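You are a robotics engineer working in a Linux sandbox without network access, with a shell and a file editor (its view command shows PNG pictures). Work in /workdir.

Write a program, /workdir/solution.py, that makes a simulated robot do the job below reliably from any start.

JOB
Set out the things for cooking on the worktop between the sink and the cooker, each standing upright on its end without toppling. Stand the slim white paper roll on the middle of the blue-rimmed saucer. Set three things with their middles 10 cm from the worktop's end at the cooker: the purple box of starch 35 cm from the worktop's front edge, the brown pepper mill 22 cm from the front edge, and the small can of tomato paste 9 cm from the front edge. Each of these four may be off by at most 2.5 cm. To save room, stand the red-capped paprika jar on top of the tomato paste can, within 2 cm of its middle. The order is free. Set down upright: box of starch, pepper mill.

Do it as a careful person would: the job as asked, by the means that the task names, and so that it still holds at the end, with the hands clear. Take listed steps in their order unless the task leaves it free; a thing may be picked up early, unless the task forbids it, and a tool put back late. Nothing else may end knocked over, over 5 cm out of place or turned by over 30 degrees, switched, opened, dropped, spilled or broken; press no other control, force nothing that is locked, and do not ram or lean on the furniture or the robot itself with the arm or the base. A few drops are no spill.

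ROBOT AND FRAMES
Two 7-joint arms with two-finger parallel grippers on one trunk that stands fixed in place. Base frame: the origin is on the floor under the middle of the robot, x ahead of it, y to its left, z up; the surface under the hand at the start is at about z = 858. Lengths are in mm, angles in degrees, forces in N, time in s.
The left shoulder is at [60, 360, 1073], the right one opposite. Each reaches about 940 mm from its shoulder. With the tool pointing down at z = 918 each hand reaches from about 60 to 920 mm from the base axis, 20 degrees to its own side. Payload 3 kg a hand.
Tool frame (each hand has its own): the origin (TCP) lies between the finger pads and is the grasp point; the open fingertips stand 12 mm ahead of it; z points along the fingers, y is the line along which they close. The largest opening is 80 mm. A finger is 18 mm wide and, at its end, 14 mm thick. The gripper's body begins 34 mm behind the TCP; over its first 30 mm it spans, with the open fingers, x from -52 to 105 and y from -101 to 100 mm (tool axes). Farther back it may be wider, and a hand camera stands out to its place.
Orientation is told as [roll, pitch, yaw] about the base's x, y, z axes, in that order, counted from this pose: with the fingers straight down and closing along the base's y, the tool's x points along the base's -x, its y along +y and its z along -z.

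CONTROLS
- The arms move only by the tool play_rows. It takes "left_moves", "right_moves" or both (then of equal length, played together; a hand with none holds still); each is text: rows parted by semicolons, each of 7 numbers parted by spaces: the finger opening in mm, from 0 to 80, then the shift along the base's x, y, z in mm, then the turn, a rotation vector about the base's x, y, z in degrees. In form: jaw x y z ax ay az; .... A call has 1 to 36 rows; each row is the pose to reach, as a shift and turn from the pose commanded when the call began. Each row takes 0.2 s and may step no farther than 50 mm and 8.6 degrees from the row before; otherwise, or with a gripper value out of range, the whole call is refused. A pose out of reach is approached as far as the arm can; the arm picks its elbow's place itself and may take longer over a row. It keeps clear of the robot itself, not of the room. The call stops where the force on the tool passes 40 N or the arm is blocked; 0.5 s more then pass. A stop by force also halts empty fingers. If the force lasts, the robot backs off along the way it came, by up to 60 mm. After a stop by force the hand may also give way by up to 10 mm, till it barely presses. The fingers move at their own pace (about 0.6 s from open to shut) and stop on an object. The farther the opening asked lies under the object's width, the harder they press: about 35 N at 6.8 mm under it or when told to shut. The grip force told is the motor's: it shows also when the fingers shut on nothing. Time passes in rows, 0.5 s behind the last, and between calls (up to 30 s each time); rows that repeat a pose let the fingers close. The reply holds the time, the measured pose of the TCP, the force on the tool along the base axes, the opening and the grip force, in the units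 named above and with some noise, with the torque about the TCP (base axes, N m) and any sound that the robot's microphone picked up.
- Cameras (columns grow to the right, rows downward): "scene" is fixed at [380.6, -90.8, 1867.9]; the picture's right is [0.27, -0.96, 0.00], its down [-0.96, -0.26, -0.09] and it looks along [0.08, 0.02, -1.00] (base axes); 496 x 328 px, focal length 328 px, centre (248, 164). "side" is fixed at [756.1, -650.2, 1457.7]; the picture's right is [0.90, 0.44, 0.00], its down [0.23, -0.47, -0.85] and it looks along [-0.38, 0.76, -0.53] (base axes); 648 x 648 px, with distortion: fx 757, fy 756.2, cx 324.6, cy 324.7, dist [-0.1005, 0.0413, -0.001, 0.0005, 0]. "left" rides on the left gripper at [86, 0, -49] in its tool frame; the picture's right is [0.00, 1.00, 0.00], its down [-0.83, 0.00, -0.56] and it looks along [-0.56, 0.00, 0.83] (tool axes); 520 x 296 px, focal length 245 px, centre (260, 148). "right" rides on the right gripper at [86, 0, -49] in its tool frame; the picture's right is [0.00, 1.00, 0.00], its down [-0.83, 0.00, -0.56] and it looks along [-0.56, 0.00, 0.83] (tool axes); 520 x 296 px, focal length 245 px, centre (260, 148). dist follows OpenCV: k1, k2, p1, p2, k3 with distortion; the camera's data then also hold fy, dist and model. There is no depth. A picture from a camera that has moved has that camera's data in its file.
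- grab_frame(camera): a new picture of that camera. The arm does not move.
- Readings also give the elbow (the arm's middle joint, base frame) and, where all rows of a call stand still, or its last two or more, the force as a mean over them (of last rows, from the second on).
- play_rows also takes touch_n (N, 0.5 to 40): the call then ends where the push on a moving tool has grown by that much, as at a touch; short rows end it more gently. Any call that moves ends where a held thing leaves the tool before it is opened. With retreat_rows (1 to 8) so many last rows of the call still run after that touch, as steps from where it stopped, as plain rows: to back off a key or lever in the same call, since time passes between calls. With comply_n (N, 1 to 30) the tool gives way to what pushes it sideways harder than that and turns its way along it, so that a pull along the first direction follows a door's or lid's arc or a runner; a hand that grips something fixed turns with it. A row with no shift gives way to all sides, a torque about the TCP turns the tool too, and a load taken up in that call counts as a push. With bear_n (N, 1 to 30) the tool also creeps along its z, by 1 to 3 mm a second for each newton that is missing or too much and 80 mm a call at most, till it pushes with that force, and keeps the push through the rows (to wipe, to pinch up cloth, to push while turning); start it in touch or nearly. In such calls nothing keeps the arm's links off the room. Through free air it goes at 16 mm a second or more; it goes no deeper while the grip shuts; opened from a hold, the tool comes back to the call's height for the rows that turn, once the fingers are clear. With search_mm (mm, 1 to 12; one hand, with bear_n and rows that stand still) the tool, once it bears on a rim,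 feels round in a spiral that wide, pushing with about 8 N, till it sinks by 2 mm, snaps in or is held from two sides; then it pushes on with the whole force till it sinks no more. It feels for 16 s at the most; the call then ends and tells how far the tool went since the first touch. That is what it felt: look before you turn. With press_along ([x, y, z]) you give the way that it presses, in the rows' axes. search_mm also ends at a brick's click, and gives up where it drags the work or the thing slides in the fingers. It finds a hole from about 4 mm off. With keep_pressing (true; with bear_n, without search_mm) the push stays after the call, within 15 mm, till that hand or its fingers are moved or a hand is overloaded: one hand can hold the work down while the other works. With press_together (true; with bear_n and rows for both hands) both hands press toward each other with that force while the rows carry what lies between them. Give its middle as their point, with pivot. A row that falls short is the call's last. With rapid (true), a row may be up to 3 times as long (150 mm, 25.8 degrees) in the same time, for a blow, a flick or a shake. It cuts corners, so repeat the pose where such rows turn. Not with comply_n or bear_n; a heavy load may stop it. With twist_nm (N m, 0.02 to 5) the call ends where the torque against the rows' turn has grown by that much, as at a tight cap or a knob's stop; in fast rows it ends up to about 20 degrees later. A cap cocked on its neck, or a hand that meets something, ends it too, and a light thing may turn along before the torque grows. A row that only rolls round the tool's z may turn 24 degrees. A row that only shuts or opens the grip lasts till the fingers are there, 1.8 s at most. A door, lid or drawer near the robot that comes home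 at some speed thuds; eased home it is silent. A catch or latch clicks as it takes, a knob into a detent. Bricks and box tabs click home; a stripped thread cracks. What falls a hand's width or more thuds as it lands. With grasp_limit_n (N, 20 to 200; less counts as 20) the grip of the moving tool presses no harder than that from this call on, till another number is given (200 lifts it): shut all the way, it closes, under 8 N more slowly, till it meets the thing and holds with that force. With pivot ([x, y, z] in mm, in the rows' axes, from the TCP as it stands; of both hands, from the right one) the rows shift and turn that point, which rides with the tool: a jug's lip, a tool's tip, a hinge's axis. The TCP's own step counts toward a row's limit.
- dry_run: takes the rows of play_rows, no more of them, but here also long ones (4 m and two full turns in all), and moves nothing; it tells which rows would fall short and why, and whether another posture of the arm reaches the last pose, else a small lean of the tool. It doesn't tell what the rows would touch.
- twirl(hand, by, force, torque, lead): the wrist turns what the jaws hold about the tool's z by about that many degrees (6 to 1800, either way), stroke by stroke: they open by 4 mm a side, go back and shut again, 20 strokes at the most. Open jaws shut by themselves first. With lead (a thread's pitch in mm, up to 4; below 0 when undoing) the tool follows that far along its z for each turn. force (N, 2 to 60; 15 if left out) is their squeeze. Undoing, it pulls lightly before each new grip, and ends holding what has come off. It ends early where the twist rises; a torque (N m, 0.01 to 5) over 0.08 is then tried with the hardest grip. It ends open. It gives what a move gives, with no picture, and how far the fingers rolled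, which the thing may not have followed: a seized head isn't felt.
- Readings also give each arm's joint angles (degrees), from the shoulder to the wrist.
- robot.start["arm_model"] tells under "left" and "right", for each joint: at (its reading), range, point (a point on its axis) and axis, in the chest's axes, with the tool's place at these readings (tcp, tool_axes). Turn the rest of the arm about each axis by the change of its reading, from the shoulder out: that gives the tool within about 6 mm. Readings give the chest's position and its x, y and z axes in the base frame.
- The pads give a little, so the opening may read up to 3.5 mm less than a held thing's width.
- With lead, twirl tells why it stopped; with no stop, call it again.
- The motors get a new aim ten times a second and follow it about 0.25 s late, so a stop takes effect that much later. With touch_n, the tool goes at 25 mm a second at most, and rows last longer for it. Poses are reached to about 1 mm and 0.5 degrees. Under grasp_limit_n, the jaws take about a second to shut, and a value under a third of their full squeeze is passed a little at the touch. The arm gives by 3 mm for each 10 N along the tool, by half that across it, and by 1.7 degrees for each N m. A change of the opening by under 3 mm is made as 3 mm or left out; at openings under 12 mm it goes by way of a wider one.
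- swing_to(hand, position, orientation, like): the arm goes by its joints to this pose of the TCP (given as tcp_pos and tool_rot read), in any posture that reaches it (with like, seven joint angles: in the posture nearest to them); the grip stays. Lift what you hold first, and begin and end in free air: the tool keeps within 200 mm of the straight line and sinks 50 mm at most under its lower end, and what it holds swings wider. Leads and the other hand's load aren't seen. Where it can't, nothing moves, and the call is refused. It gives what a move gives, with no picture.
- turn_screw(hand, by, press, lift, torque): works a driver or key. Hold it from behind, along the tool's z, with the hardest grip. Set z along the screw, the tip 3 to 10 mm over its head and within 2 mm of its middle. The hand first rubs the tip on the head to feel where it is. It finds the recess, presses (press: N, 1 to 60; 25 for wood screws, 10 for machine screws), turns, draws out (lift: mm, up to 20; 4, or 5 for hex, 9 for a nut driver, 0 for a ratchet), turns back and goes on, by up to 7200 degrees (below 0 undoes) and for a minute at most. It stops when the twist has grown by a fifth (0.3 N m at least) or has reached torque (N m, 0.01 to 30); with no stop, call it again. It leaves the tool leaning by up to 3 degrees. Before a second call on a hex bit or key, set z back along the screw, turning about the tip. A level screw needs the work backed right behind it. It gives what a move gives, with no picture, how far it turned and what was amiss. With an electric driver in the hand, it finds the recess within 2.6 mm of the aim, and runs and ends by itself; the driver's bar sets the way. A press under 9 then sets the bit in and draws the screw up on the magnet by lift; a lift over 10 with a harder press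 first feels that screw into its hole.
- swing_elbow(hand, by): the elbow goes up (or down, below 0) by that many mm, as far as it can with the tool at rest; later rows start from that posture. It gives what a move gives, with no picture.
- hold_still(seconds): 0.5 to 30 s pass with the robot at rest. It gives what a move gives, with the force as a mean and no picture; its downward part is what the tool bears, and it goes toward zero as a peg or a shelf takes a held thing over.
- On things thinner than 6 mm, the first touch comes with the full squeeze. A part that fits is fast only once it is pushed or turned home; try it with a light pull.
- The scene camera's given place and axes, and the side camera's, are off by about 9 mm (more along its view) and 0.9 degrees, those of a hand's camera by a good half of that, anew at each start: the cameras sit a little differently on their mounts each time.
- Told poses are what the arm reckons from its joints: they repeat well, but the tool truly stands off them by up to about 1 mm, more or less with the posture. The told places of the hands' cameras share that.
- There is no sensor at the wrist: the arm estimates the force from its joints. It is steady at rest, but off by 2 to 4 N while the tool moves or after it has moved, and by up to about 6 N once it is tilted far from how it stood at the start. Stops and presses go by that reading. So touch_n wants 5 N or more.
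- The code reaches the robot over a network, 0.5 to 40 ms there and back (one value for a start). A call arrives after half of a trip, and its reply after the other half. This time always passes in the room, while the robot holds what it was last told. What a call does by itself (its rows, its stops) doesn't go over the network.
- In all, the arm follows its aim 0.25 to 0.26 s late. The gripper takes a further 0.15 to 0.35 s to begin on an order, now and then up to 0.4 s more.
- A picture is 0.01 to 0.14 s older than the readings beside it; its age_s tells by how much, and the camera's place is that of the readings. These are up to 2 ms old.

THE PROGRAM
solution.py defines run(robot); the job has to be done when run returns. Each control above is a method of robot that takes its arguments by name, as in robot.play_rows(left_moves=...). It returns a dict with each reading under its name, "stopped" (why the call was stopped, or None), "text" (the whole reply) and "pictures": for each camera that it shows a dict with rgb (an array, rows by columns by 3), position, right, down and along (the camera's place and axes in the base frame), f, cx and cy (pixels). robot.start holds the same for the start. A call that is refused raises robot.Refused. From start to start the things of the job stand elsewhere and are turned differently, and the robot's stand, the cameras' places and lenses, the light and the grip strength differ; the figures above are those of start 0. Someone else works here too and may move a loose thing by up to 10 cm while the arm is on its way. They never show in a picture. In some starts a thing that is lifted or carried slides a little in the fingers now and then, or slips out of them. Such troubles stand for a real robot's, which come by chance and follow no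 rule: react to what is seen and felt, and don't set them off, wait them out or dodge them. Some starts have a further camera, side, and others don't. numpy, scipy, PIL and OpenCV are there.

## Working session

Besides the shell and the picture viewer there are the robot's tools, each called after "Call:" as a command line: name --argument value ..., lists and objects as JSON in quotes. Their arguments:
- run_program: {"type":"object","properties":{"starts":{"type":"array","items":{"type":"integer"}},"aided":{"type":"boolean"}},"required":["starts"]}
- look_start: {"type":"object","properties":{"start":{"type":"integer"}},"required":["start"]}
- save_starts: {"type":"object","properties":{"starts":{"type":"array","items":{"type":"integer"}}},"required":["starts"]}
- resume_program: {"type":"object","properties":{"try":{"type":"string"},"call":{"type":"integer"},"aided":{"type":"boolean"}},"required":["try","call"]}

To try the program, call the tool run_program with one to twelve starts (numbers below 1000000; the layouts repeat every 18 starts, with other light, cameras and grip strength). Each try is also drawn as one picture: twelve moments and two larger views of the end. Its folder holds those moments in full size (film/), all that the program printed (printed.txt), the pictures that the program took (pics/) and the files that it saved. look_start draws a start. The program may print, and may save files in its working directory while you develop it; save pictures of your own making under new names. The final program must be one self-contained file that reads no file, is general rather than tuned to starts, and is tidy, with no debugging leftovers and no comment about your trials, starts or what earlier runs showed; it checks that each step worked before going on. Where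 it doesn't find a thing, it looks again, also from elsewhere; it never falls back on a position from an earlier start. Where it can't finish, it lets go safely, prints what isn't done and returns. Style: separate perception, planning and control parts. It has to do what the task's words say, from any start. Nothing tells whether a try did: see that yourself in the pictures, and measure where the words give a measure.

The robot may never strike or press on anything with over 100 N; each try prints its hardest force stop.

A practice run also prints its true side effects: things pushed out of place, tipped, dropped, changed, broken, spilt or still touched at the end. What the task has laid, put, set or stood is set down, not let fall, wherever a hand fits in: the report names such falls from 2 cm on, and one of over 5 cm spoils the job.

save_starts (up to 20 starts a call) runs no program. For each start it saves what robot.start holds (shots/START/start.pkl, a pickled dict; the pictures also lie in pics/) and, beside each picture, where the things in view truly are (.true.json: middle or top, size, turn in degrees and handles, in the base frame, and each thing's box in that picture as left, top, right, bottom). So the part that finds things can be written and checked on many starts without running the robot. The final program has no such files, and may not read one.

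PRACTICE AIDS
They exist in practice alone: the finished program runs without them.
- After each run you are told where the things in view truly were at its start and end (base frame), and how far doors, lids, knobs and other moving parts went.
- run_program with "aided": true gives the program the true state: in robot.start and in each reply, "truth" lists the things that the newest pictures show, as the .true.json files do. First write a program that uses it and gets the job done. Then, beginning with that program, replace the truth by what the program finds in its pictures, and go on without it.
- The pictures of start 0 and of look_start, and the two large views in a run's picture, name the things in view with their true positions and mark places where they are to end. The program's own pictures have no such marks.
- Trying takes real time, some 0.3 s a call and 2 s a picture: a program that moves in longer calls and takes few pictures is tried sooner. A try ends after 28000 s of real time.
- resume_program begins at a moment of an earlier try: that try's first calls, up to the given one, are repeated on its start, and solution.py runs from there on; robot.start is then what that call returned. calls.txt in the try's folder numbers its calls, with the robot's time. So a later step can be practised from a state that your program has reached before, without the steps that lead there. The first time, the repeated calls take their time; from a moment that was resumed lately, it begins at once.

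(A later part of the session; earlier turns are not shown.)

```bash
cd /workdir; ls; ls src dev runs; wc -l src/*; cat src/a_head.py src/b_models.py src/c_robot.py
```

```text
dev
pics
runs
shots
solution.py
src
start0
dev:
cab.py
cal18.pkl
cal20.pkl
cal24.pkl
cal28.pkl
cal31.pkl
cal33.pkl
col.py
collect1.py
common.py
crop.py
lib.py
m1.png
m2.png
m3.png
mlog.py
mont.py
o1.txt
o2.txt
probe_head.py
rect.py
summ.py
t1.py
t2.py
t3.py
t4.py
t5.py

runs:
002_start0
002_start4
003_start18
003_start20
003_start24
003_start28
003_start31
003_start33

src:
a_head.py
b_models.py
c_robot.py
d_percep.py
e_scene.py
f_plan.py
   98 src/a_head.py
  130 src/b_models.py
   87 src/c_robot.py
  330 src/d_percep.py
  173 src/e_scene.py
  448 src/f_plan.py
 1266 total
"""Set out the things for cooking on the worktop between the sink and the cooker.

Parts: geometry, models of the things and the robot, perception, planning, control and the job.
Lengths are in mm and angles in degrees; poses are in the robot's base frame.
"""
import itertools
from dataclasses import dataclass, replace

import cv2
import numpy as np
from scipy import sparse
from scipy.sparse import csgraph
from scipy.spatial import cKDTree
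from scipy.spatial.transform import Rotation

# ======================================================================================
# Geometry
# ======================================================================================

UP = np.array([0.0, 0.0, 1.0])
FINGERS_DOWN = np.diag([-1.0, 1.0, -1.0])


def norm(v):
    return np.linalg.norm(v, axis=-1)


def unit(v):
    return v / np.maximum(norm(v), 1e-9)[..., None]


def turn(vector):
    """The rotation matrix of a rotation vector in degrees."""
    return Rotation.from_rotvec(np.array(vector, float), degrees=True).as_matrix()


def turn_vector(matrix):
    return Rotation.from_matrix(matrix).as_rotvec(degrees=True)


def angle_between(a, b):
    return np.degrees(np.arccos(np.clip(unit(a) @ unit(b), -1, 1)))


def heading_of(v):
    return np.degrees(np.arctan2(v[..., 1], v[..., 0]))


def wrapped(angle):
    return (angle + 180) % 360 - 180


def grid(*axes):
    """All combinations of the axes' values, one per row."""
    return np.stack(np.meshgrid(*axes, indexing="ij"), -1).reshape(-1, len(axes)).astype(float)


class Pose:
    """A place `p` and an orientation `R`; called on points, it takes them out of its frame."""

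    def __init__(self, p=(0, 0, 0), R=np.eye(3)):
        self.p, self.R = np.array(p, float), np.array(R, float)

    def __call__(self, points):
        return np.asarray(points) @ self.R.T + self.p

    def __matmul__(self, other):
        return Pose(self(other.p), self.R @ other.R)

    def local(self, points):
        return (np.asarray(points) - self.p) @ self.R

    def inverse(self):
        return Pose(-self.p @ self.R, self.R.T)

    def moved(self, shift=(0, 0, 0), rotation=(0, 0, 0)):
        """Shifted, and turned about its own origin, along the outer frame's axes."""
        return Pose(self.p + shift, turn(rotation) @ self.R)


def tool_axes(stances):
    """The tool's orientations. A stance is (x, y, z, yaw, lean): the fingers point down, lean
    away from the camera's side by `lean` and are turned by `yaw`; they always close level.
    """
    yaw, lean = np.radians(stances[..., 3]), np.radians(stances[..., 4])
    ahead = np.stack([np.cos(yaw), np.sin(yaw), 0 * yaw], -1)
    along = ahead * np.sin(lean)[..., None] - UP * np.cos(lean)[..., None]
    across = np.cross(UP, ahead)
    return np.stack([np.cross(across, along), across, along], -1)


def tool_pose(stance):
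    return Pose(stance[:3], tool_axes(stance))


def raised(stances, by):
    return stances + np.array([0, 0, by, 0, 0])


# ======================================================================================
# Models of the things
# ======================================================================================

class Shape:
    """A solid swept along z: an outline, scaled at each height by a painted profile.

    `profile` lists (scale, z, paint up to the next entry) from the foot's middle round the
    outside to the top's middle. The origin is the middle of the foot.
    """

    def __init__(self, profile, half, grip_depth=0.0, grip_width=0.0, label=None):
        self.half = np.array(half[:2], float)
        self.height = float(half[2]) * 2
        self.round = label is None
        self.radius = float(self.half[0] if self.round else norm(self.half))
        self.grip_depth, self.grip_width = grip_depth, grip_width
        self.profile = profile
        self._build_mesh(label)
        self.balls = self._cover()

    def _outline(self):
        if self.round:
            angles = np.radians(np.arange(0, 360, 10))
            return np.stack([np.cos(angles), np.sin(angles)], -1)
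        corners = self.half * [[1, -1], [1, 1], [-1, 1], [-1, -1], [1, -1]]
        return np.vstack([np.linspace(a, b, int(norm(b - a) / 8), endpoint=False)
                          for a, b in zip(corners, corners[1:])])

    def _build_mesh(self, label):
        outline = self._outline()
        rings, paints = [], []
        for (r0, z0, paint), (r1, z1, _) in zip(self.profile, self.profile[1:]):
            count = int(np.hypot((r1 - r0) * norm(outline).min(), z1 - z0) / 9) + 1
            rings += list(np.linspace((r0, z0), (r1, z1), count, endpoint=False))
            paints += [PAINT_INDEX[paint]] * count
        rings = np.array(rings + [self.profile[-1][:2]])
        here = np.dstack([rings[:, :1, None] * outline,
                          np.repeat(rings[:, 1:], len(outline), 1)])
        onward = np.roll(here, -1, 1)
        middles = (here[:-1] + here[1:] + onward[:-1] + onward[1:]) / 4
        areas = np.cross(onward[1:] - here[:-1], here[1:] - onward[:-1]) / 2
        faces = np.arange(areas[..., 0].size).reshape(areas.shape[:2])
        self.points = middles.reshape(-1, 3)
        self.areas = areas.reshape(-1, 3)
        self.paints = np.repeat(paints, len(outline))
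        if label:
            paint, low, high = label
            wide = np.abs(unit(self.areas)[:, 1]) > 0.9
            self.paints[wide & (self.points[:, 2] > low) & (self.points[:, 2] < high)] = (
                PAINT_INDEX[paint])
        starts = np.vstack([here[1:-1].reshape(-1, 3), here[:-1].reshape(-1, 3)])
        ends = np.vstack([onward[1:-1].reshape(-1, 3), here[1:].reshape(-1, 3)])
        self.edge_points, self.edge_vectors = (starts + ends) / 2, ends - starts
        self.edge_faces = np.stack([np.r_[faces[:-1].ravel(), np.roll(faces, 1, 1).ravel()],
                                    np.r_[faces[1:].ravel(), faces.ravel()]], -1)
        self.corners = here[:, ::2 if self.round else 1].reshape(-1, 3)

    def _cover(self):
        """Balls (x, y, z, radius) that stand in for the solid when it is carried."""
        radius = 15
        if self.round:
            angles = np.radians(np.arange(0, 360, 60))
            ring = np.stack([np.cos(angles), np.sin(angles)], -1) * (self.radius - radius + 1)
        else:
            ring = grid((-1, 0, 1), (-1, 1)) * (self.half - radius + 3)
        heights = np.linspace(radius, self.height - radius, int(self.height / 35) + 1)
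        return np.array([(x, y, z, radius) for z in heights for x, y in ring])

    def hides(self, points, eye):
        """Which of its own points the solid hides from the eye (all in its frame)."""
        if not self.round:
            return np.zeros(len(points), bool)
        trail = points[:, None] + unit(eye - points)[:, None] * np.arange(6, 70, 5.0)[:, None]
        r, z = norm(trail[..., :2]), trail[..., 2]
        crossings = np.zeros(r.shape, int)
        for (r0, z0, _), (r1, z1, _) in zip(self.profile, self.profile[1:]):
            if z0 != z1:
                wall = r0 + (r1 - r0) * (z - z0) / (z1 - z0)
                crossings += ((z > z0) != (z > z1)) & (r < wall - 1)
        return (crossings % 2).any(1)

    def distance(self, points):
        """From points in its frame to its bounding cylinder or box; negative inside."""
        upward = np.abs(points[..., 2:] - self.height / 2) - self.height / 2
        sideways = (norm(points[..., :2])[..., None] - self.radius if self.round
                    else np.abs(points[..., :2]) - self.half)
        excess = np.concatenate([sideways, upward], -1)
        return norm(np.maximum(excess, 0)) + np.minimum(excess.max(-1), 0)


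# What each paint may look like, as colours of COLOURS, and how much it tells of a thing.
PAINTS = {
    "paper": (("white",), 1.0),
    "hole": (("dark", "worktop"), 1.0),
    "china": (("white",), 1.0),
    "blue rim": (("white", "blue"), 1.0),
    "wood": (("brown", "pale red"), 1.0),
    "card": (("purple",), 1.0),
    "card label": (("purple", "cream", "white", "worktop"), 0.2),
    "cap": (("red", "pale red", "pink"), 1.5),
    "band": (("red", "pale red", "paprika"), 2.0),
    "can label": (("cream", "white", "worktop"), 0.4),
    "paprika": (("paprika", "red", "pale red", "cream", "white"), 0.5),
    "metal": (("dark", "worktop", "white", "cream"), 0.3),
    "clear": ((), 0.0),
}
PAINT_INDEX = {name: i for i, name in enumerate(PAINTS)}
PAINT_WEIGHTS = np.array([weight for _, weight in PAINTS.values()])

SHAPES = {
    "saucer": Shape([(0, 0, "china"), (40, 0, "china"), (70.5, 20, "china"),
                     (70.5, 22, "blue rim"), (63, 19, "china"), (40, 10, "china"), (0, 10, None)],
                    (70, 70, 11)),
    "box": Shape([(0, 0, "card"), (1, 0, "card"), (1, 8, "card"), (1, 100, "card"),
                  (1, 130, "card"), (0, 130, None)], (42.5, 20, 65), 25, 40,
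                 label=("card label", 8, 100)),
    "jar": Shape([(0, 4, "paprika"), (21, 4, "paprika"), (21, 62, "paprika"), (10, 62, "clear"),
                  (10, 78, "cap"), (20.2, 78, "cap"), (20.2, 95, "cap"), (0, 95, None)],
                 (24, 24, 47.5), 26, 48),
    "can": Shape([(0, 2, "metal"), (27, 2, "band"), (27, 7, "can label"), (27, 53, "band"),
                  (27, 66, "metal"), (26.5, 70, "metal"), (0, 70, None)], (27, 27, 35), 26, 53),
    "mill": Shape([(0, 0, "wood"), (26, 0, "wood"), (27, 4, "wood"), (21, 105, "wood"),
                   (20, 125, "wood"), (22.3, 150, "wood"), (20.3, 163, "wood"), (14, 169, "wood"),
                   (6, 170, "metal"), (6, 179, "metal"), (0, 179, None)], (28, 28, 90), 28, 45),
    "roll": Shape([(0, 0, "hole"), (14, 0, "paper"), (28, 0, "paper"), (28, 215, "paper"),
                   (14, 215, "hole"), (0, 215, None)], (28, 28, 107.5), 26, 56),
}


# ======================================================================================
# Model of the robot
# ======================================================================================

HANDS = ("left", "right")
OPEN = 80.0
YAW_RANGES = {"left": (-210, 120), "right": (-120, 210)}

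# Balls (x, y, z, radius) in the tool's frame that cover the gripper's body, camera and wrist.
HAND_BALLS = np.array(
    [(0, y, -66, 34) for y in (-70, -46, -23, 0, 23, 46, 70)]
    + [(0, y, -52, 19) for y in (-84, 84)]
    + [(-27, y, -62, 28) for y in (-18, 18)]
    + [(94, 0, -59, 23), (68, 0, -78, 15), (46, 0, -90, 15)]
    + [(0, y, -122, 33) for y in (-60, 60)]
    + [(0, 0, z, 50) for z in (-130, -170, -210, -243)], float)


def finger_balls(opening):
    return np.array([(0, side * (opening / 2 + out), z, radius) for side in (-1, 1)
                     for out, z, radius in ((7, 3, 11), (9, -8, 12), (15, -24, 14))], float)


def hand_balls(opening):
    return np.vstack([finger_balls(opening), HAND_BALLS])


def placed(balls, places, axes):
    """Balls given in a frame, for one or many places and orientations of that frame."""
    centres = balls[:, :3] @ np.swapaxes(axes, -1, -2) + places[..., None, :]
    return np.concatenate([centres, np.broadcast_to(balls[:, 3:], centres.shape[:-1] + (1,))], -1)


class Arm:
    """An arm's links, roughly, for a given pose of the tool and with the elbow up."""

    def __init__(self, model, chest):
        points, axes = np.array(model["point"]), np.array(model["axis"])
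        tool = Pose(model["tcp"], np.array(model["tool_axes"]).T)
        wrist = tool.local(points[5])
        self.shoulder = chest(points[0])
        self.upper, self.fore = norm(points[3] - points[1]), norm(points[5] - points[3])
        self.wrist_back, self.wrist_aside = -wrist[2], norm(wrist[:2])
        sense = np.sign(axes[6] @ tool.R[:, 2])
        self.twist_range = np.sort(
            -heading_of(wrist) + sense * (np.array(model["range"][6]) - model["at"][6]))

    def _elbow(self, wrist):
        line = wrist - self.shoulder
        span = np.clip(norm(line), 1, self.upper + self.fore)[..., None]
        ahead = (self.upper ** 2 - self.fore ** 2 + span ** 2) / (2 * span)
        along = unit(line)
        above = unit(UP - along * along[..., 2:])
        return (self.shoulder + ahead * along
                + np.sqrt(np.maximum(self.upper ** 2 - ahead ** 2, 0)) * above)

    def joints(self, tcp, axes, elbow=None):
        """The elbow and the wrist's middle for tool places `tcp` and orientations `axes`."""
        along = axes[..., 2]
        neck = tcp - self.wrist_back * along
        at_elbow = self._elbow(neck) if elbow is None else elbow
        for _ in range(2):
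            back = at_elbow + 80 * UP - neck
            wrist = neck + self.wrist_aside * unit(back - along * (back * along).sum(-1)[..., None])
            at_elbow = self._elbow(wrist) if elbow is None else elbow
        return at_elbow, wrist

    def spare_reach(self, tcp, axes):
        """How far the arm is from being stretched, folded, or twisted to its limit."""
        wrist = self.joints(tcp, axes)[1]
        span = norm(wrist - self.shoulder)
        middle = self.twist_range.mean()
        twist = -heading_of(np.einsum("...i,...ij->...j", wrist - tcp, axes))
        spare_twist = np.ptp(self.twist_range) / 2 - 20 - np.abs(wrapped(twist - middle))
        return np.minimum.reduce([self.upper + self.fore - 12 - span, span - 210, 2 * spare_twist])

    def balls(self, tcp, axes, elbow=None):
        """Balls that cover the wrist's joint and the forearm, and the upper arm."""
        elbow, wrist = self.joints(tcp, axes, elbow)
        across = unit(np.cross(axes[..., 2], wrist - tcp))
        places = [(wrist + side * across, 56) for side in (-70, 0, 70)]
        places += [(wrist + (elbow - wrist) * k + 30 * UP, 72) for k in (0.25, 0.5, 0.75)]
        places += [(elbow + (self.shoulder - elbow) * k, 85) for k in (0, 0.33, 0.66)]
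        return np.stack([np.concatenate([p, np.full(p.shape[:-1] + (1,), r)], -1)
                         for p, r in places], -2)
```

```bash
cd /workdir; cat src/d_percep.py
```

```text
# ======================================================================================
# Perception
# ======================================================================================

# Colours as the mean and spread of (log R/G, log B/G, log brightness), all relative to the
# worktop in the same picture, which takes out the light and the camera's colour cast.
COLOURS = {
    "worktop": ((0.01, -0.01, -0.05), (0.04, 0.04, 0.30)),
    "white": ((-0.08, 0.065, 0.38), (0.035, 0.035, 0.27)),
    "cream": ((-0.04, -0.02, 0.25), (0.04, 0.04, 0.25)),
    "dark": ((-0.07, 0.06, -0.85), (0.06, 0.08, 0.55)),
    "purple": ((0.06, 0.52, -0.28), (0.06, 0.15, 0.30)),
    "blue": ((-0.17, 0.27, 0.10), (0.07, 0.14, 0.30)),
    "red": ((0.90, -0.02, -0.45), (0.30, 0.07, 0.30)),
    "pale red": ((0.30, -0.02, -0.15), (0.12, 0.055, 0.25)),
    "pink": ((0.30, 0.10, 0.10), (0.12, 0.04, 0.25)),
    "paprika": ((0.48, -0.08, -0.65), (0.13, 0.06, 0.25)),
    "brown": ((0.24, -0.19, -0.68), (0.065, 0.07, 0.30)),
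    "maroon": ((0.45, 0.16, -0.95), (0.17, 0.07, 0.35)),
}
OTHER_COLOUR = 0.25  # density of all colours that are none of these


class Mount:
    """How a hand's camera sits off its told pose, in the camera's axes."""

    SPREAD = np.array([5, 5, 6, 0.5, 0.5, 0.5])

    def __init__(self):
        self.offset = np.zeros(6)

    @property
    def pose(self):
        return Pose(self.offset[:3], turn(self.offset[3:]))


class View:
    """One picture of a hand's camera, with its colours classified."""

    def __init__(self, picture, mount, robot_balls, worktop_points):
        axes = np.column_stack([picture[name] for name in ("right", "down", "along")])
        self.told = Pose(picture["position"], Rotation.from_matrix(axes).as_matrix())
        self.mount, self.robot_balls = mount, robot_balls
        self.f, self.centre = picture["f"], np.array([picture["cx"], picture["cy"]]) - 0.5
        self.rgb = picture["rgb"].astype(np.float32) + 4
        self.size = self.rgb.shape[:2]
        self.aim()
        self._classify(worktop_points)

    def aim(self):
        """Take over the mount's offset, and note where the robot is in the way."""
        self.pose = self.told @ self.mount.pose
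        self.robot_depth = np.full(self.size, np.inf, np.float32)
        directions = unit(grid(*[(-1, 0, 1)] * 3))
        for ball in self.robot_balls[np.argsort(-self.project(self.robot_balls[:, :3])[1])]:
            self._fill(self.robot_depth, ball[:3] + directions * ball[3] * 1.05)

    def _fill(self, depth_map, points):
        pixels, depths = self.project(points)
        if depths.min() > 15:
            hull = cv2.convexHull(np.round(pixels).astype(np.int32))
            cv2.fillConvexPoly(depth_map, hull, float(depths.mean()))

    def depth_map(self, things):
        """The depth of the robot and of the things (a dict of poses) at each pixel."""
        nearest = self.robot_depth.copy()
        for name, pose in things.items():
            layer = np.full(self.size, np.inf, np.float32)
            corners = SHAPES[name].corners
            slices = [pose(corners[np.abs(corners[:, 2] - z) <= 20])
                      for z in np.arange(10, SHAPES[name].height + 10, 20)]
            for points in sorted(slices, key=lambda s: -self.project(s)[1].mean()):
                self._fill(layer, points)
            np.minimum(nearest, layer, out=nearest)
        return nearest

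    def _classify(self, worktop_points):
        smooth = cv2.GaussianBlur(self.rgb, (0, 0), 0.8)
        rows, columns, seen = self.lookup(worktop_points, self.robot_depth)
        samples = smooth[rows[seen], columns[seen]] if seen.sum() > 40 else smooth.reshape(-1, 3)
        for spread in (np.inf, 0.08, 0.05):
            logs = np.log(samples)
            cast = logs[:, ::2] - logs[:, 1:2]
            misfit = norm(cast - np.median(cast, 0))
            samples = samples[misfit <= max(spread, np.median(misfit))]
        reference = np.median(samples, 0)
        self.tone = cv2.GaussianBlur(self.rgb, (0, 0), 0.6) / reference
        logs = np.log(smooth / reference)
        self.features = np.dstack([logs[..., ::2] - logs[..., 1:2], logs.mean(-1)])
        density = {name: (1 + (((self.features - np.float32(mean)) / np.float32(spread)) ** 2)
                          .sum(-1) / 10) ** -6.5 / (15 * np.float32(np.prod(spread)))
                   for name, (mean, spread) in COLOURS.items()}
        total = sum(density.values()) + OTHER_COLOUR
        self.colours = {name: value / total for name, value in density.items()}
        self.paints = np.stack([sum((self.colours[c] for c in colours), 0 * total)
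                                for colours, _ in PAINTS.values()])

    def project(self, points):
        local = self.pose.local(points)
        depths = local[..., 2]
        return local[..., :2] * (self.f / np.maximum(depths, 1))[..., None] + self.centre, depths

    def lookup(self, points, depth_map):
        """The points' rows and columns, and which of them are in plain view."""
        pixels, depths = self.project(points)
        pixels = np.round(pixels).astype(np.int32)
        columns = np.clip(pixels[..., 0], 2, self.size[1] - 3)
        rows = np.clip(pixels[..., 1], 2, self.size[0] - 3)
        seen = ((columns == pixels[..., 0]) & (rows == pixels[..., 1]) & (depths > 15)
                & (depth_map[rows, columns] > depths))
        return rows, columns, seen


def sample(image, pixels):
    pixels = pixels.astype(np.float32)
    return cv2.remap(image, pixels[..., 0], pixels[..., 1], cv2.INTER_LINEAR,
                     borderMode=cv2.BORDER_REPLICATE)


def colour_scores(view, depth_map, shape, axes, places):
    """For each place, how well the picture shows the shape's paints there: -1 to 1."""
    weights = np.cumsum(norm(shape.areas) * PAINT_WEIGHTS[shape.paints])
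    faces = np.searchsorted(weights, (np.arange(151) + 0.5) / 151 * weights[-1])
    points = (shape.points[faces] @ axes.T + places[:, None]).astype(np.float32)
    facing = np.maximum(unit(view.pose.p - places - axes[:, 2] * shape.height / 2)
                        @ (unit(shape.areas[faces]) @ axes.T).T, 0)
    rows, columns, seen = view.lookup(points, depth_map)
    fit = 2 * view.paints[shape.paints[faces], rows, columns] - 1
    return (facing * seen * fit).sum(1) / facing.sum(1)


@dataclass
class Edges:
    """Points on a shape's visible edges, and where a picture shows each along its normal."""

    points: np.ndarray
    normals: np.ndarray
    pixels: np.ndarray
    lengths: np.ndarray
    weights: np.ndarray


def visible_edges(view, depth_map, shape, pose):
    """Outlines and borders between paints: indices, outward normals in the picture, paints."""
    eye = pose.local(view.pose.p)
    front = ((eye - shape.points) * shape.areas).sum(1) > 0
    a, b = shape.edge_faces.T
    telling = PAINT_WEIGHTS[shape.paints] * front
    inner = np.where(telling[a] >= telling[b], a, b)
    index = np.flatnonzero((telling[inner] > 0)
                           & ((front[a] != front[b]) | (shape.paints[a] != shape.paints[b])))
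    points = shape.edge_points[index]
    index = index[view.lookup(pose(points), depth_map)[2] & ~shape.hides(points, eye)]
    points, inner = shape.edge_points[index], inner[index]
    planes = np.cross(shape.edge_vectors[index], points - eye)
    planes *= np.sign(((points - shape.points[inner]) * planes).sum(1))[:, None]
    return index, unit((planes @ pose.R.T @ view.pose.R)[:, :2]), shape.paints[inner]


def match_edges(view, depth_map, shape, pose, reach):
    """Look for each visible edge within `reach` mm of where the pose puts it."""
    index, normals, paints = visible_edges(view, depth_map, shape, pose)
    points = shape.edge_points[index]
    pixels, depths = view.project(pose(points))
    if not len(index):
        return Edges(points, normals, pixels, depths, depths)
    lengths = norm(view.project(pose(points + shape.edge_vectors[index]))[0] - pixels)
    reach = np.clip(reach * view.f / depths, 2.5, 20)[:, None]
    steps = np.arange(-2 * int(reach.max()) - 6, 2 * int(reach.max()) + 7) / 2
    lines = pixels[:, None] + normals[:, None] * steps[:, None]
    along = normals[:, None, ::-1] * [1, -1]
    tone = sum(sample(view.tone, lines + k * along) for k in (-1, 0, 1)) / 3
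    slope = norm(np.gradient(tone, 0.5, axis=1))
    inside = np.zeros(slope.shape)
    for paint in np.unique(paints):
        inside[paints == paint] = sample(view.paints[paint], lines[paints == paint])
    before, after = np.roll(slope, 1, 1), np.roll(slope, -1, 1)
    strength = (np.tanh(slope / 0.15) * np.roll(inside, 3, 1) * (1 - 0.7 * np.roll(inside, -4, 1))
                * (slope >= before) * (slope > after) * (np.abs(steps) <= reach))
    best = (np.arange(len(index)), np.argmax(strength / (1 + (steps / reach) ** 2), 1))
    bend = np.minimum(before[best] + after[best] - 2 * slope[best], -1e-6)
    offsets = steps[best[1]] + np.clip((before[best] - after[best]) / bend / 4, -0.25, 0.25)
    lengths = np.minimum(lengths, 6) / 6 * np.minimum(PAINT_WEIGHTS[paints], 1)
    return Edges(points, normals, pixels + normals * offsets[:, None], lengths,
                 lengths * np.minimum(strength[best] / 0.4, 1))


def edge_errors(view, pose, edges):
    """The edges' errors in pixels, and their derivatives by the thing's and the mount's pose."""
    points = pose(edges.points)
    local = view.pose.local(points)
    errors = ((view.project(points)[0] - edges.pixels) * edges.normals).sum(1)
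    slopes = np.column_stack([edges.normals, -(edges.normals * local[:, :2]).sum(1) / local[:, 2]])
    slopes *= view.f / local[:, 2:]
    outer = slopes @ view.pose.R.T
    return (errors, np.hstack([outer, np.radians(np.cross(points - pose.p, outer))]),
            -np.hstack([slopes, np.radians(np.cross(local, slopes))]))


def robust_weights(edges, errors, scale):
    return edges.weights / (1 + (errors / scale) ** 2) ** 2


def refine(views, depth_maps, shape, pose, freedom, reaches=(8, 4, 2)):
    """Fit the pose to the edges. The columns of `freedom` are the likely shifts and turns."""
    amounts = np.zeros(freedom.shape[1])
    for reach in reaches:
        matches = [match_edges(v, d, shape, pose, reach) for v, d in zip(views, depth_maps)]
        for scale in (3 * reach, reach, reach / 2, reach / 2):
            normal, pull = np.eye(len(amounts)), amounts.copy()
            for view, edges in zip(views, matches):
                errors, by_pose, _ = edge_errors(view, pose, edges)
                slopes = by_pose @ freedom
                weighted = slopes.T * robust_weights(edges, errors, max(scale, 1.5))
                normal += weighted @ slopes
                pull += weighted @ errors
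            step = -np.linalg.solve(normal, pull)
            amounts += step
            pose = pose.moved(*np.split(freedom @ step, 2))
    return pose


@dataclass
class Sighting:
    """A pose, how well the pictures bear it out (0 to 1), and in how many full views' worth."""

    pose: Pose
    quality: float
    shown: float

    @property
    def sure(self):
        return self.quality > 0.52 and self.shown > 0.3

    @property
    def evidence(self):
        return (self.quality - 0.3) * np.sqrt(self.shown)


def judge(views, depth_maps, shape, pose):
    """Compare the colours and edges that the pose predicts with those in the views."""
    points, normals = pose(shape.points), unit(shape.areas) @ pose.R.T
    weights = PAINT_WEIGHTS[shape.paints]
    telling = norm(shape.areas) * weights * (weights >= 0.5)
    total = shown = 0.0
    for view, depth_map in zip(views, depth_maps):
        rows, columns, seen = view.lookup(points, depth_map)
        facing = telling * seen * np.maximum((unit(view.pose.p - points) * normals).sum(1) - 0.15, 0)
        edges = match_edges(view, depth_map, shape, pose, 2)
        if edges.lengths.sum() < 2 or not facing.any():
            continue
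        share = min(facing.sum() / (0.12 * telling.sum()), 1)
        colour = np.average(view.paints[shape.paints, rows, columns], weights=facing)
        tolerance = np.maximum(2.0, 2.5 * view.f / view.project(pose(edges.points))[1])
        errors = edge_errors(view, pose, edges)[0]
        outline = robust_weights(edges, errors, tolerance).sum() / edges.lengths.sum()
        total += share * np.sqrt(colour * outline)
        shown += share
    return Sighting(pose, total / max(shown, 1e-6), shown)


def freedom_of(shifts=(0, 0, 0), turns=(0, 0, 0), axes=np.eye(3)):
    """Likely shifts along and turns about the given axes, for refine()."""
    return np.kron(np.eye(2), axes) * np.r_[shifts, turns]


def search(views, depth_maps, shape, layouts, freedom, tries=3, spread=9):
    """The best sighting among `layouts`: pairs of an orientation and places for the origin."""
    def scores(axes, places):
        return sum(colour_scores(v, d, shape, axes, places) for v, d in zip(views, depth_maps))

    places = np.vstack([p for _, p in layouts])
    owners = np.concatenate([np.full(len(p), i) for i, (_, p) in enumerate(layouts)])
    values = np.concatenate([scores(*layout) for layout in layouts])
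    sightings = []
    for _ in range(tries):
        best = np.argmax(values)
        if values[best] < 0.05 and sightings:
            break
        axes = layouts[owners[best]][0]
        nearby = places[best] + grid(*[range(-spread, spread + 1, 3)] * 2, [0])
        near_values = scores(axes, nearby)
        start = Pose(nearby[near_values > near_values.max() - 0.02].mean(0), axes)
        sightings.append(judge(views, depth_maps, shape,
                               refine(views, depth_maps, shape, start, freedom)))
        alike = np.array([norm(turn_vector(other @ axes.T)) < 7 + 3 * spread for other, _ in layouts])
        values[alike[owners] & (norm(places - places[best]) < 7 + 1.5 * spread)] = -np.inf
    return max(sightings, key=lambda sighting: sighting.evidence)


def calibrate(views, things, reach):
    """Fit the cameras' mounts and the places and common height of the things to all views.

    Returns the things' new poses.
    """
    names, mounts = list(things), list({id(v.mount): v.mount for v in views}.values())
    things, matches = dict(things), []
    for view, name in itertools.product(views, names):
        shape = SHAPES[name]
        depth_map = view.depth_map({n: p for n, p in things.items() if n != name})
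        pose = refine([view], [depth_map], shape, things[name], freedom_of((6, 6, 3)), (reach, 3))
        if judge([view], [depth_map], shape, pose).sure and norm(pose.p - things[name].p) < 3 * reach:
            matches.append((view, name, match_edges(view, depth_map, shape, pose, 2)))
    first_mount = 3 * len(names) + 1
    stiffness = np.r_[np.tile([1e-3, 1e-3, 1e-3], len(names)), 1e-2,
                      np.tile(Mount.SPREAD ** -2.0, len(mounts))]
    for scale in np.geomspace(3 * reach, 1.5, 10):
        normal = np.diag(stiffness)
        pull = stiffness * np.r_[np.zeros(first_mount), np.concatenate([m.offset for m in mounts])]
        for view, name, edges in matches:
            errors, by_pose, by_mount = edge_errors(view, things[name], edges)
            slopes = np.column_stack([by_pose[:, :2], by_pose[:, 5] * (not SHAPES[name].round),
                                      by_pose[:, 2], by_mount])
            index = np.r_[3 * names.index(name) + np.arange(3), first_mount - 1,
                          first_mount + 6 * mounts.index(view.mount) + np.arange(6)]
            weighted = slopes.T * robust_weights(edges, errors, scale)
            normal[np.ix_(index, index)] += weighted @ slopes
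            pull[index] += weighted @ errors
        step = -np.linalg.solve(normal, pull)
        for name, (x, y, yaw) in zip(names, step[:first_mount - 1].reshape(-1, 3)):
            things[name] = things[name].moved((x, y, step[first_mount - 1]), (0, 0, yaw))
        for mount, change in zip(mounts, step[first_mount:].reshape(-1, 6)):
            mount.offset += change
        for view in views:
            view.pose = view.told @ view.mount.pose
    for view in views:
        view.aim()
    return things
```

```bash
cd /workdir; cat src/e_scene.py
```

```text
NOSE_WIDTH = 19  # of the warmer, brighter strip along the worktop's front edge


def colour_profile(views, frame, across, along, axis):
    """Median colour features over lines on the worktop's plane, `across` its `axis` (0 or 1)."""
    points = grid(across, along, [0])[:, [axis, 1 - axis, 2]].reshape(len(across), -1, 3)
    points, layers = frame(points), []
    for view in views:
        seen = view.lookup(points, view.robot_depth)[2]
        layers.append(np.ma.masked_array(sample(view.features, view.project(points)[0]),
                                         np.repeat(~seen[..., None], 3, -1)))
    samples = np.ma.concatenate(layers, 1)
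    profile = np.ma.median(samples, 1).filled(np.nan)
    profile[samples[..., 0].count(1) < 10] = np.nan
    return profile


def window(profile, start, stop):
    """At each index, the profile's mean from `start` to `stop` steps further on."""
    return np.mean([np.roll(profile, -k, 0) for k in range(start, stop)], 0)


def find_worktop(views, guess, reach):
    """The worktop's frame near a guess, or None.

    Its origin is the front corner at the cooker, x runs to the wall and y to the sink.
    """
    across, best = np.arange(-reach - 80, reach + 80.0), (0.4, None)
    within = np.abs(across) <= reach
    for skew in np.linspace(-1, 1, 17) * reach / 25:
        frame = guess.moved(rotation=skew * UP)
        profile = colour_profile(views, frame, across, np.arange(60, 560, 5), 0)
        step = (window(profile, NOSE_WIDTH - 9, NOSE_WIDTH - 1)
                - window(profile, NOSE_WIDTH + 2, NOSE_WIDTH + 10)) / (0.04, -0.04, 0.12)
        cast = window(norm(profile[:, :2]), NOSE_WIDTH + 2, 70)
        response = np.nan_to_num((step.mean(1) + step.min(1)) / 2 * np.exp(-(cast / 0.05) ** 2))
        if response[within].max() > best[0]:
            best = response[within].max(), frame @ Pose((across[np.argmax(response * within)], 0, 0))
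    if best[1] is None:
        return None
    profile = colour_profile(views, best[1], across, np.arange(40, 300, 4), 1)
    cooler = window(profile, -70, -20) - window(profile, 5, 55)
    cooler = np.clip((cooler[:, 1] - cooler[:, 0]) / 0.2, 0, 1)
    even = np.exp(-(window(norm(profile[:, :2]), 5, 55) / 0.05) ** 2)
    gap = window(profile, -5, -1)[:, 2]
    rise = np.minimum(window(profile, 1, 5), window(profile, 4, 20))[:, 2] - gap
    response = np.nan_to_num(cooler * even * rise) * within
    return best[1] @ Pose((0, across[np.argmax(response)], 0)) if response.max() > 0.08 else None


def tilt_of(pose):
    return angle_between(pose.R[:, 2], UP)


def middle_of(name, pose):
    return pose((0, 0, SHAPES[name].height / 2))


class Scene:
    """Where the worktop and the things are, kept up to date from views."""

    AREA = (10, 520), (10, 700)  # of the worktop, in its frame, where things are looked for
    SUPPORTS = {"roll": ("saucer", 10.0), "jar": ("can", 70.0)}  # stands on what, how high

    def __init__(self, worktop):
        self.worktop = worktop
        self.things = {}
        self.cloth = np.zeros((0, 3))

    def spots(self, step):
        return self.worktop(grid(*[np.arange(low, high, step) for low, high in self.AREA], [0]))

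    def others(self, name):
        return {other: pose for other, pose in self.things.items() if other != name}

    def _standing(self, name):
        shape = SHAPES[name]
        if not shape.round:
            return [(turn(yaw * UP), self.spots(14)) for yaw in range(0, 180, 18)]
        places = self.spots(9)
        support, height = self.SUPPORTS.get(name, (None, 0))
        if support in self.things and tilt_of(self.things[support]) < 10:
            offsets = grid(*[range(-18, 19, 6)] * 2, [height])
            beside = (norm(places - self.things[support].p)
                      > min(SHAPES[support].radius, 40) + shape.radius - 10)
            places = np.vstack([places[beside], self.things[support].p + offsets])
        return [(np.eye(3), places)]

    def _lying(self, name):
        shape, layouts = SHAPES[name], []
        for roll in (0,) if shape.round else (0, 90):
            for heading in range(0, 360, 15):
                axes = turn(heading * UP) @ turn([0, 90, 0]) @ turn(roll * UP)
                lift = shape.half[roll // 90] * UP - axes[:, 2] * shape.height / 2
                layouts.append((axes, self.spots(14) + lift))
        return layouts

    def _depth_maps(self, name, views):
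        return [view.depth_map(self.others(name)) for view in views]

    def find_standing(self, name, views):
        shape = SHAPES[name]
        return search(views, self._depth_maps(name, views), shape, self._standing(name),
                      freedom_of((8, 8, 0), (0, 0, 0 if shape.round else 8)))

    def find_lying(self, name, views):
        return search(views, self._depth_maps(name, views), SHAPES[name], self._lying(name),
                      freedom_of((8, 8, 4), (3, 3, 8)), tries=5)

    def follow(self, name, views):
        """The thing's sighting near its last pose."""
        shape, pose, maps = SHAPES[name], self.things[name], self._depth_maps(name, views)
        if tilt_of(pose) < 1:
            freedom = freedom_of((3, 3, 0), (0, 0, 0 if shape.round else 3))
        else:
            freedom = freedom_of((3, 3, 2), (2, 2, 3))
        return judge(views, maps, shape, refine(views, maps, shape, pose, freedom, (6, 3, 2)))

    def update(self, views, names):
        """Find the things anew in the views. Returns the names of those that were made out.

        A hidden thing keeps its pose. One that is gone from its place and shows nowhere else
        is dropped from `things`.
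        """
        kept = {name: self.follow(name, views) for name in names if name in self.things}
        found = set()
        for name in sorted(names, key=lambda n: -kept[n].quality if n in kept else 0):
            old = kept.get(name)
            hidden = old is not None and old.shown <= 0.45 and not old.sure
            best = self.find_standing(name, views)
            if old and old.sure and old.evidence > best.evidence - 0.03:
                best = old
            if not hidden and best.quality < 0.62 and name != "saucer":
                fallen = self.find_lying(name, views)
                if fallen.evidence > best.evidence + 0.05 and fallen.quality > best.quality:
                    best = fallen
            elsewhere = old is not None and norm(best.pose.p - old.pose.p) > 10
            if hidden and elsewhere and (best.quality < 0.72 or best.shown < 0.8):
                continue
            if best.sure:
                self.things[name] = best.pose
                found.add(name)
            elif old and not hidden:
                del self.things[name]
        return found

    def find_held(self, name, views, tool, grip):
        """The sighting of a thing that may have slid or swung in the fingers.

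        `grip` is its last pose in the tool's frame.
        """
        shape, layouts = SHAPES[name], []
        slides = grid([0], [0], np.arange(-36, 7, 3))
        for swing in range(-90, 91, 5) if tilt_of(tool @ grip) > 20 else range(-25, 26, 5):
            pose = tool @ Pose(R=turn([0, swing, 0])) @ grip
            layouts.append((pose.R, pose(slides)))
        maps = self._depth_maps(name, views)
        freedom = freedom_of((3, 1, 6), (1, 3, 0 if shape.round else 2), tool.R)
        kept = judge(views, maps, shape, refine(views, maps, shape, tool @ grip, freedom))
        best = search(views, maps, shape, layouts, freedom, spread=0)
        return best if best.evidence > kept.evidence + 0.02 else kept

    def find_cloth(self, views):
        """Mark the spots of the worktop that all views show covered by the dark red rag."""
        spots = self.spots(15) + 15 * UP
        red, seen = np.zeros(len(spots)), np.zeros(len(spots))
        for view in views:
            rows, columns, plain = view.lookup(spots, view.depth_map(self.things))
            red += plain * (view.colours["maroon"][rows, columns] > 0.3)
            seen += plain
        self.cloth = spots[(red >= 2) & (red > 0.7 * seen)]
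```

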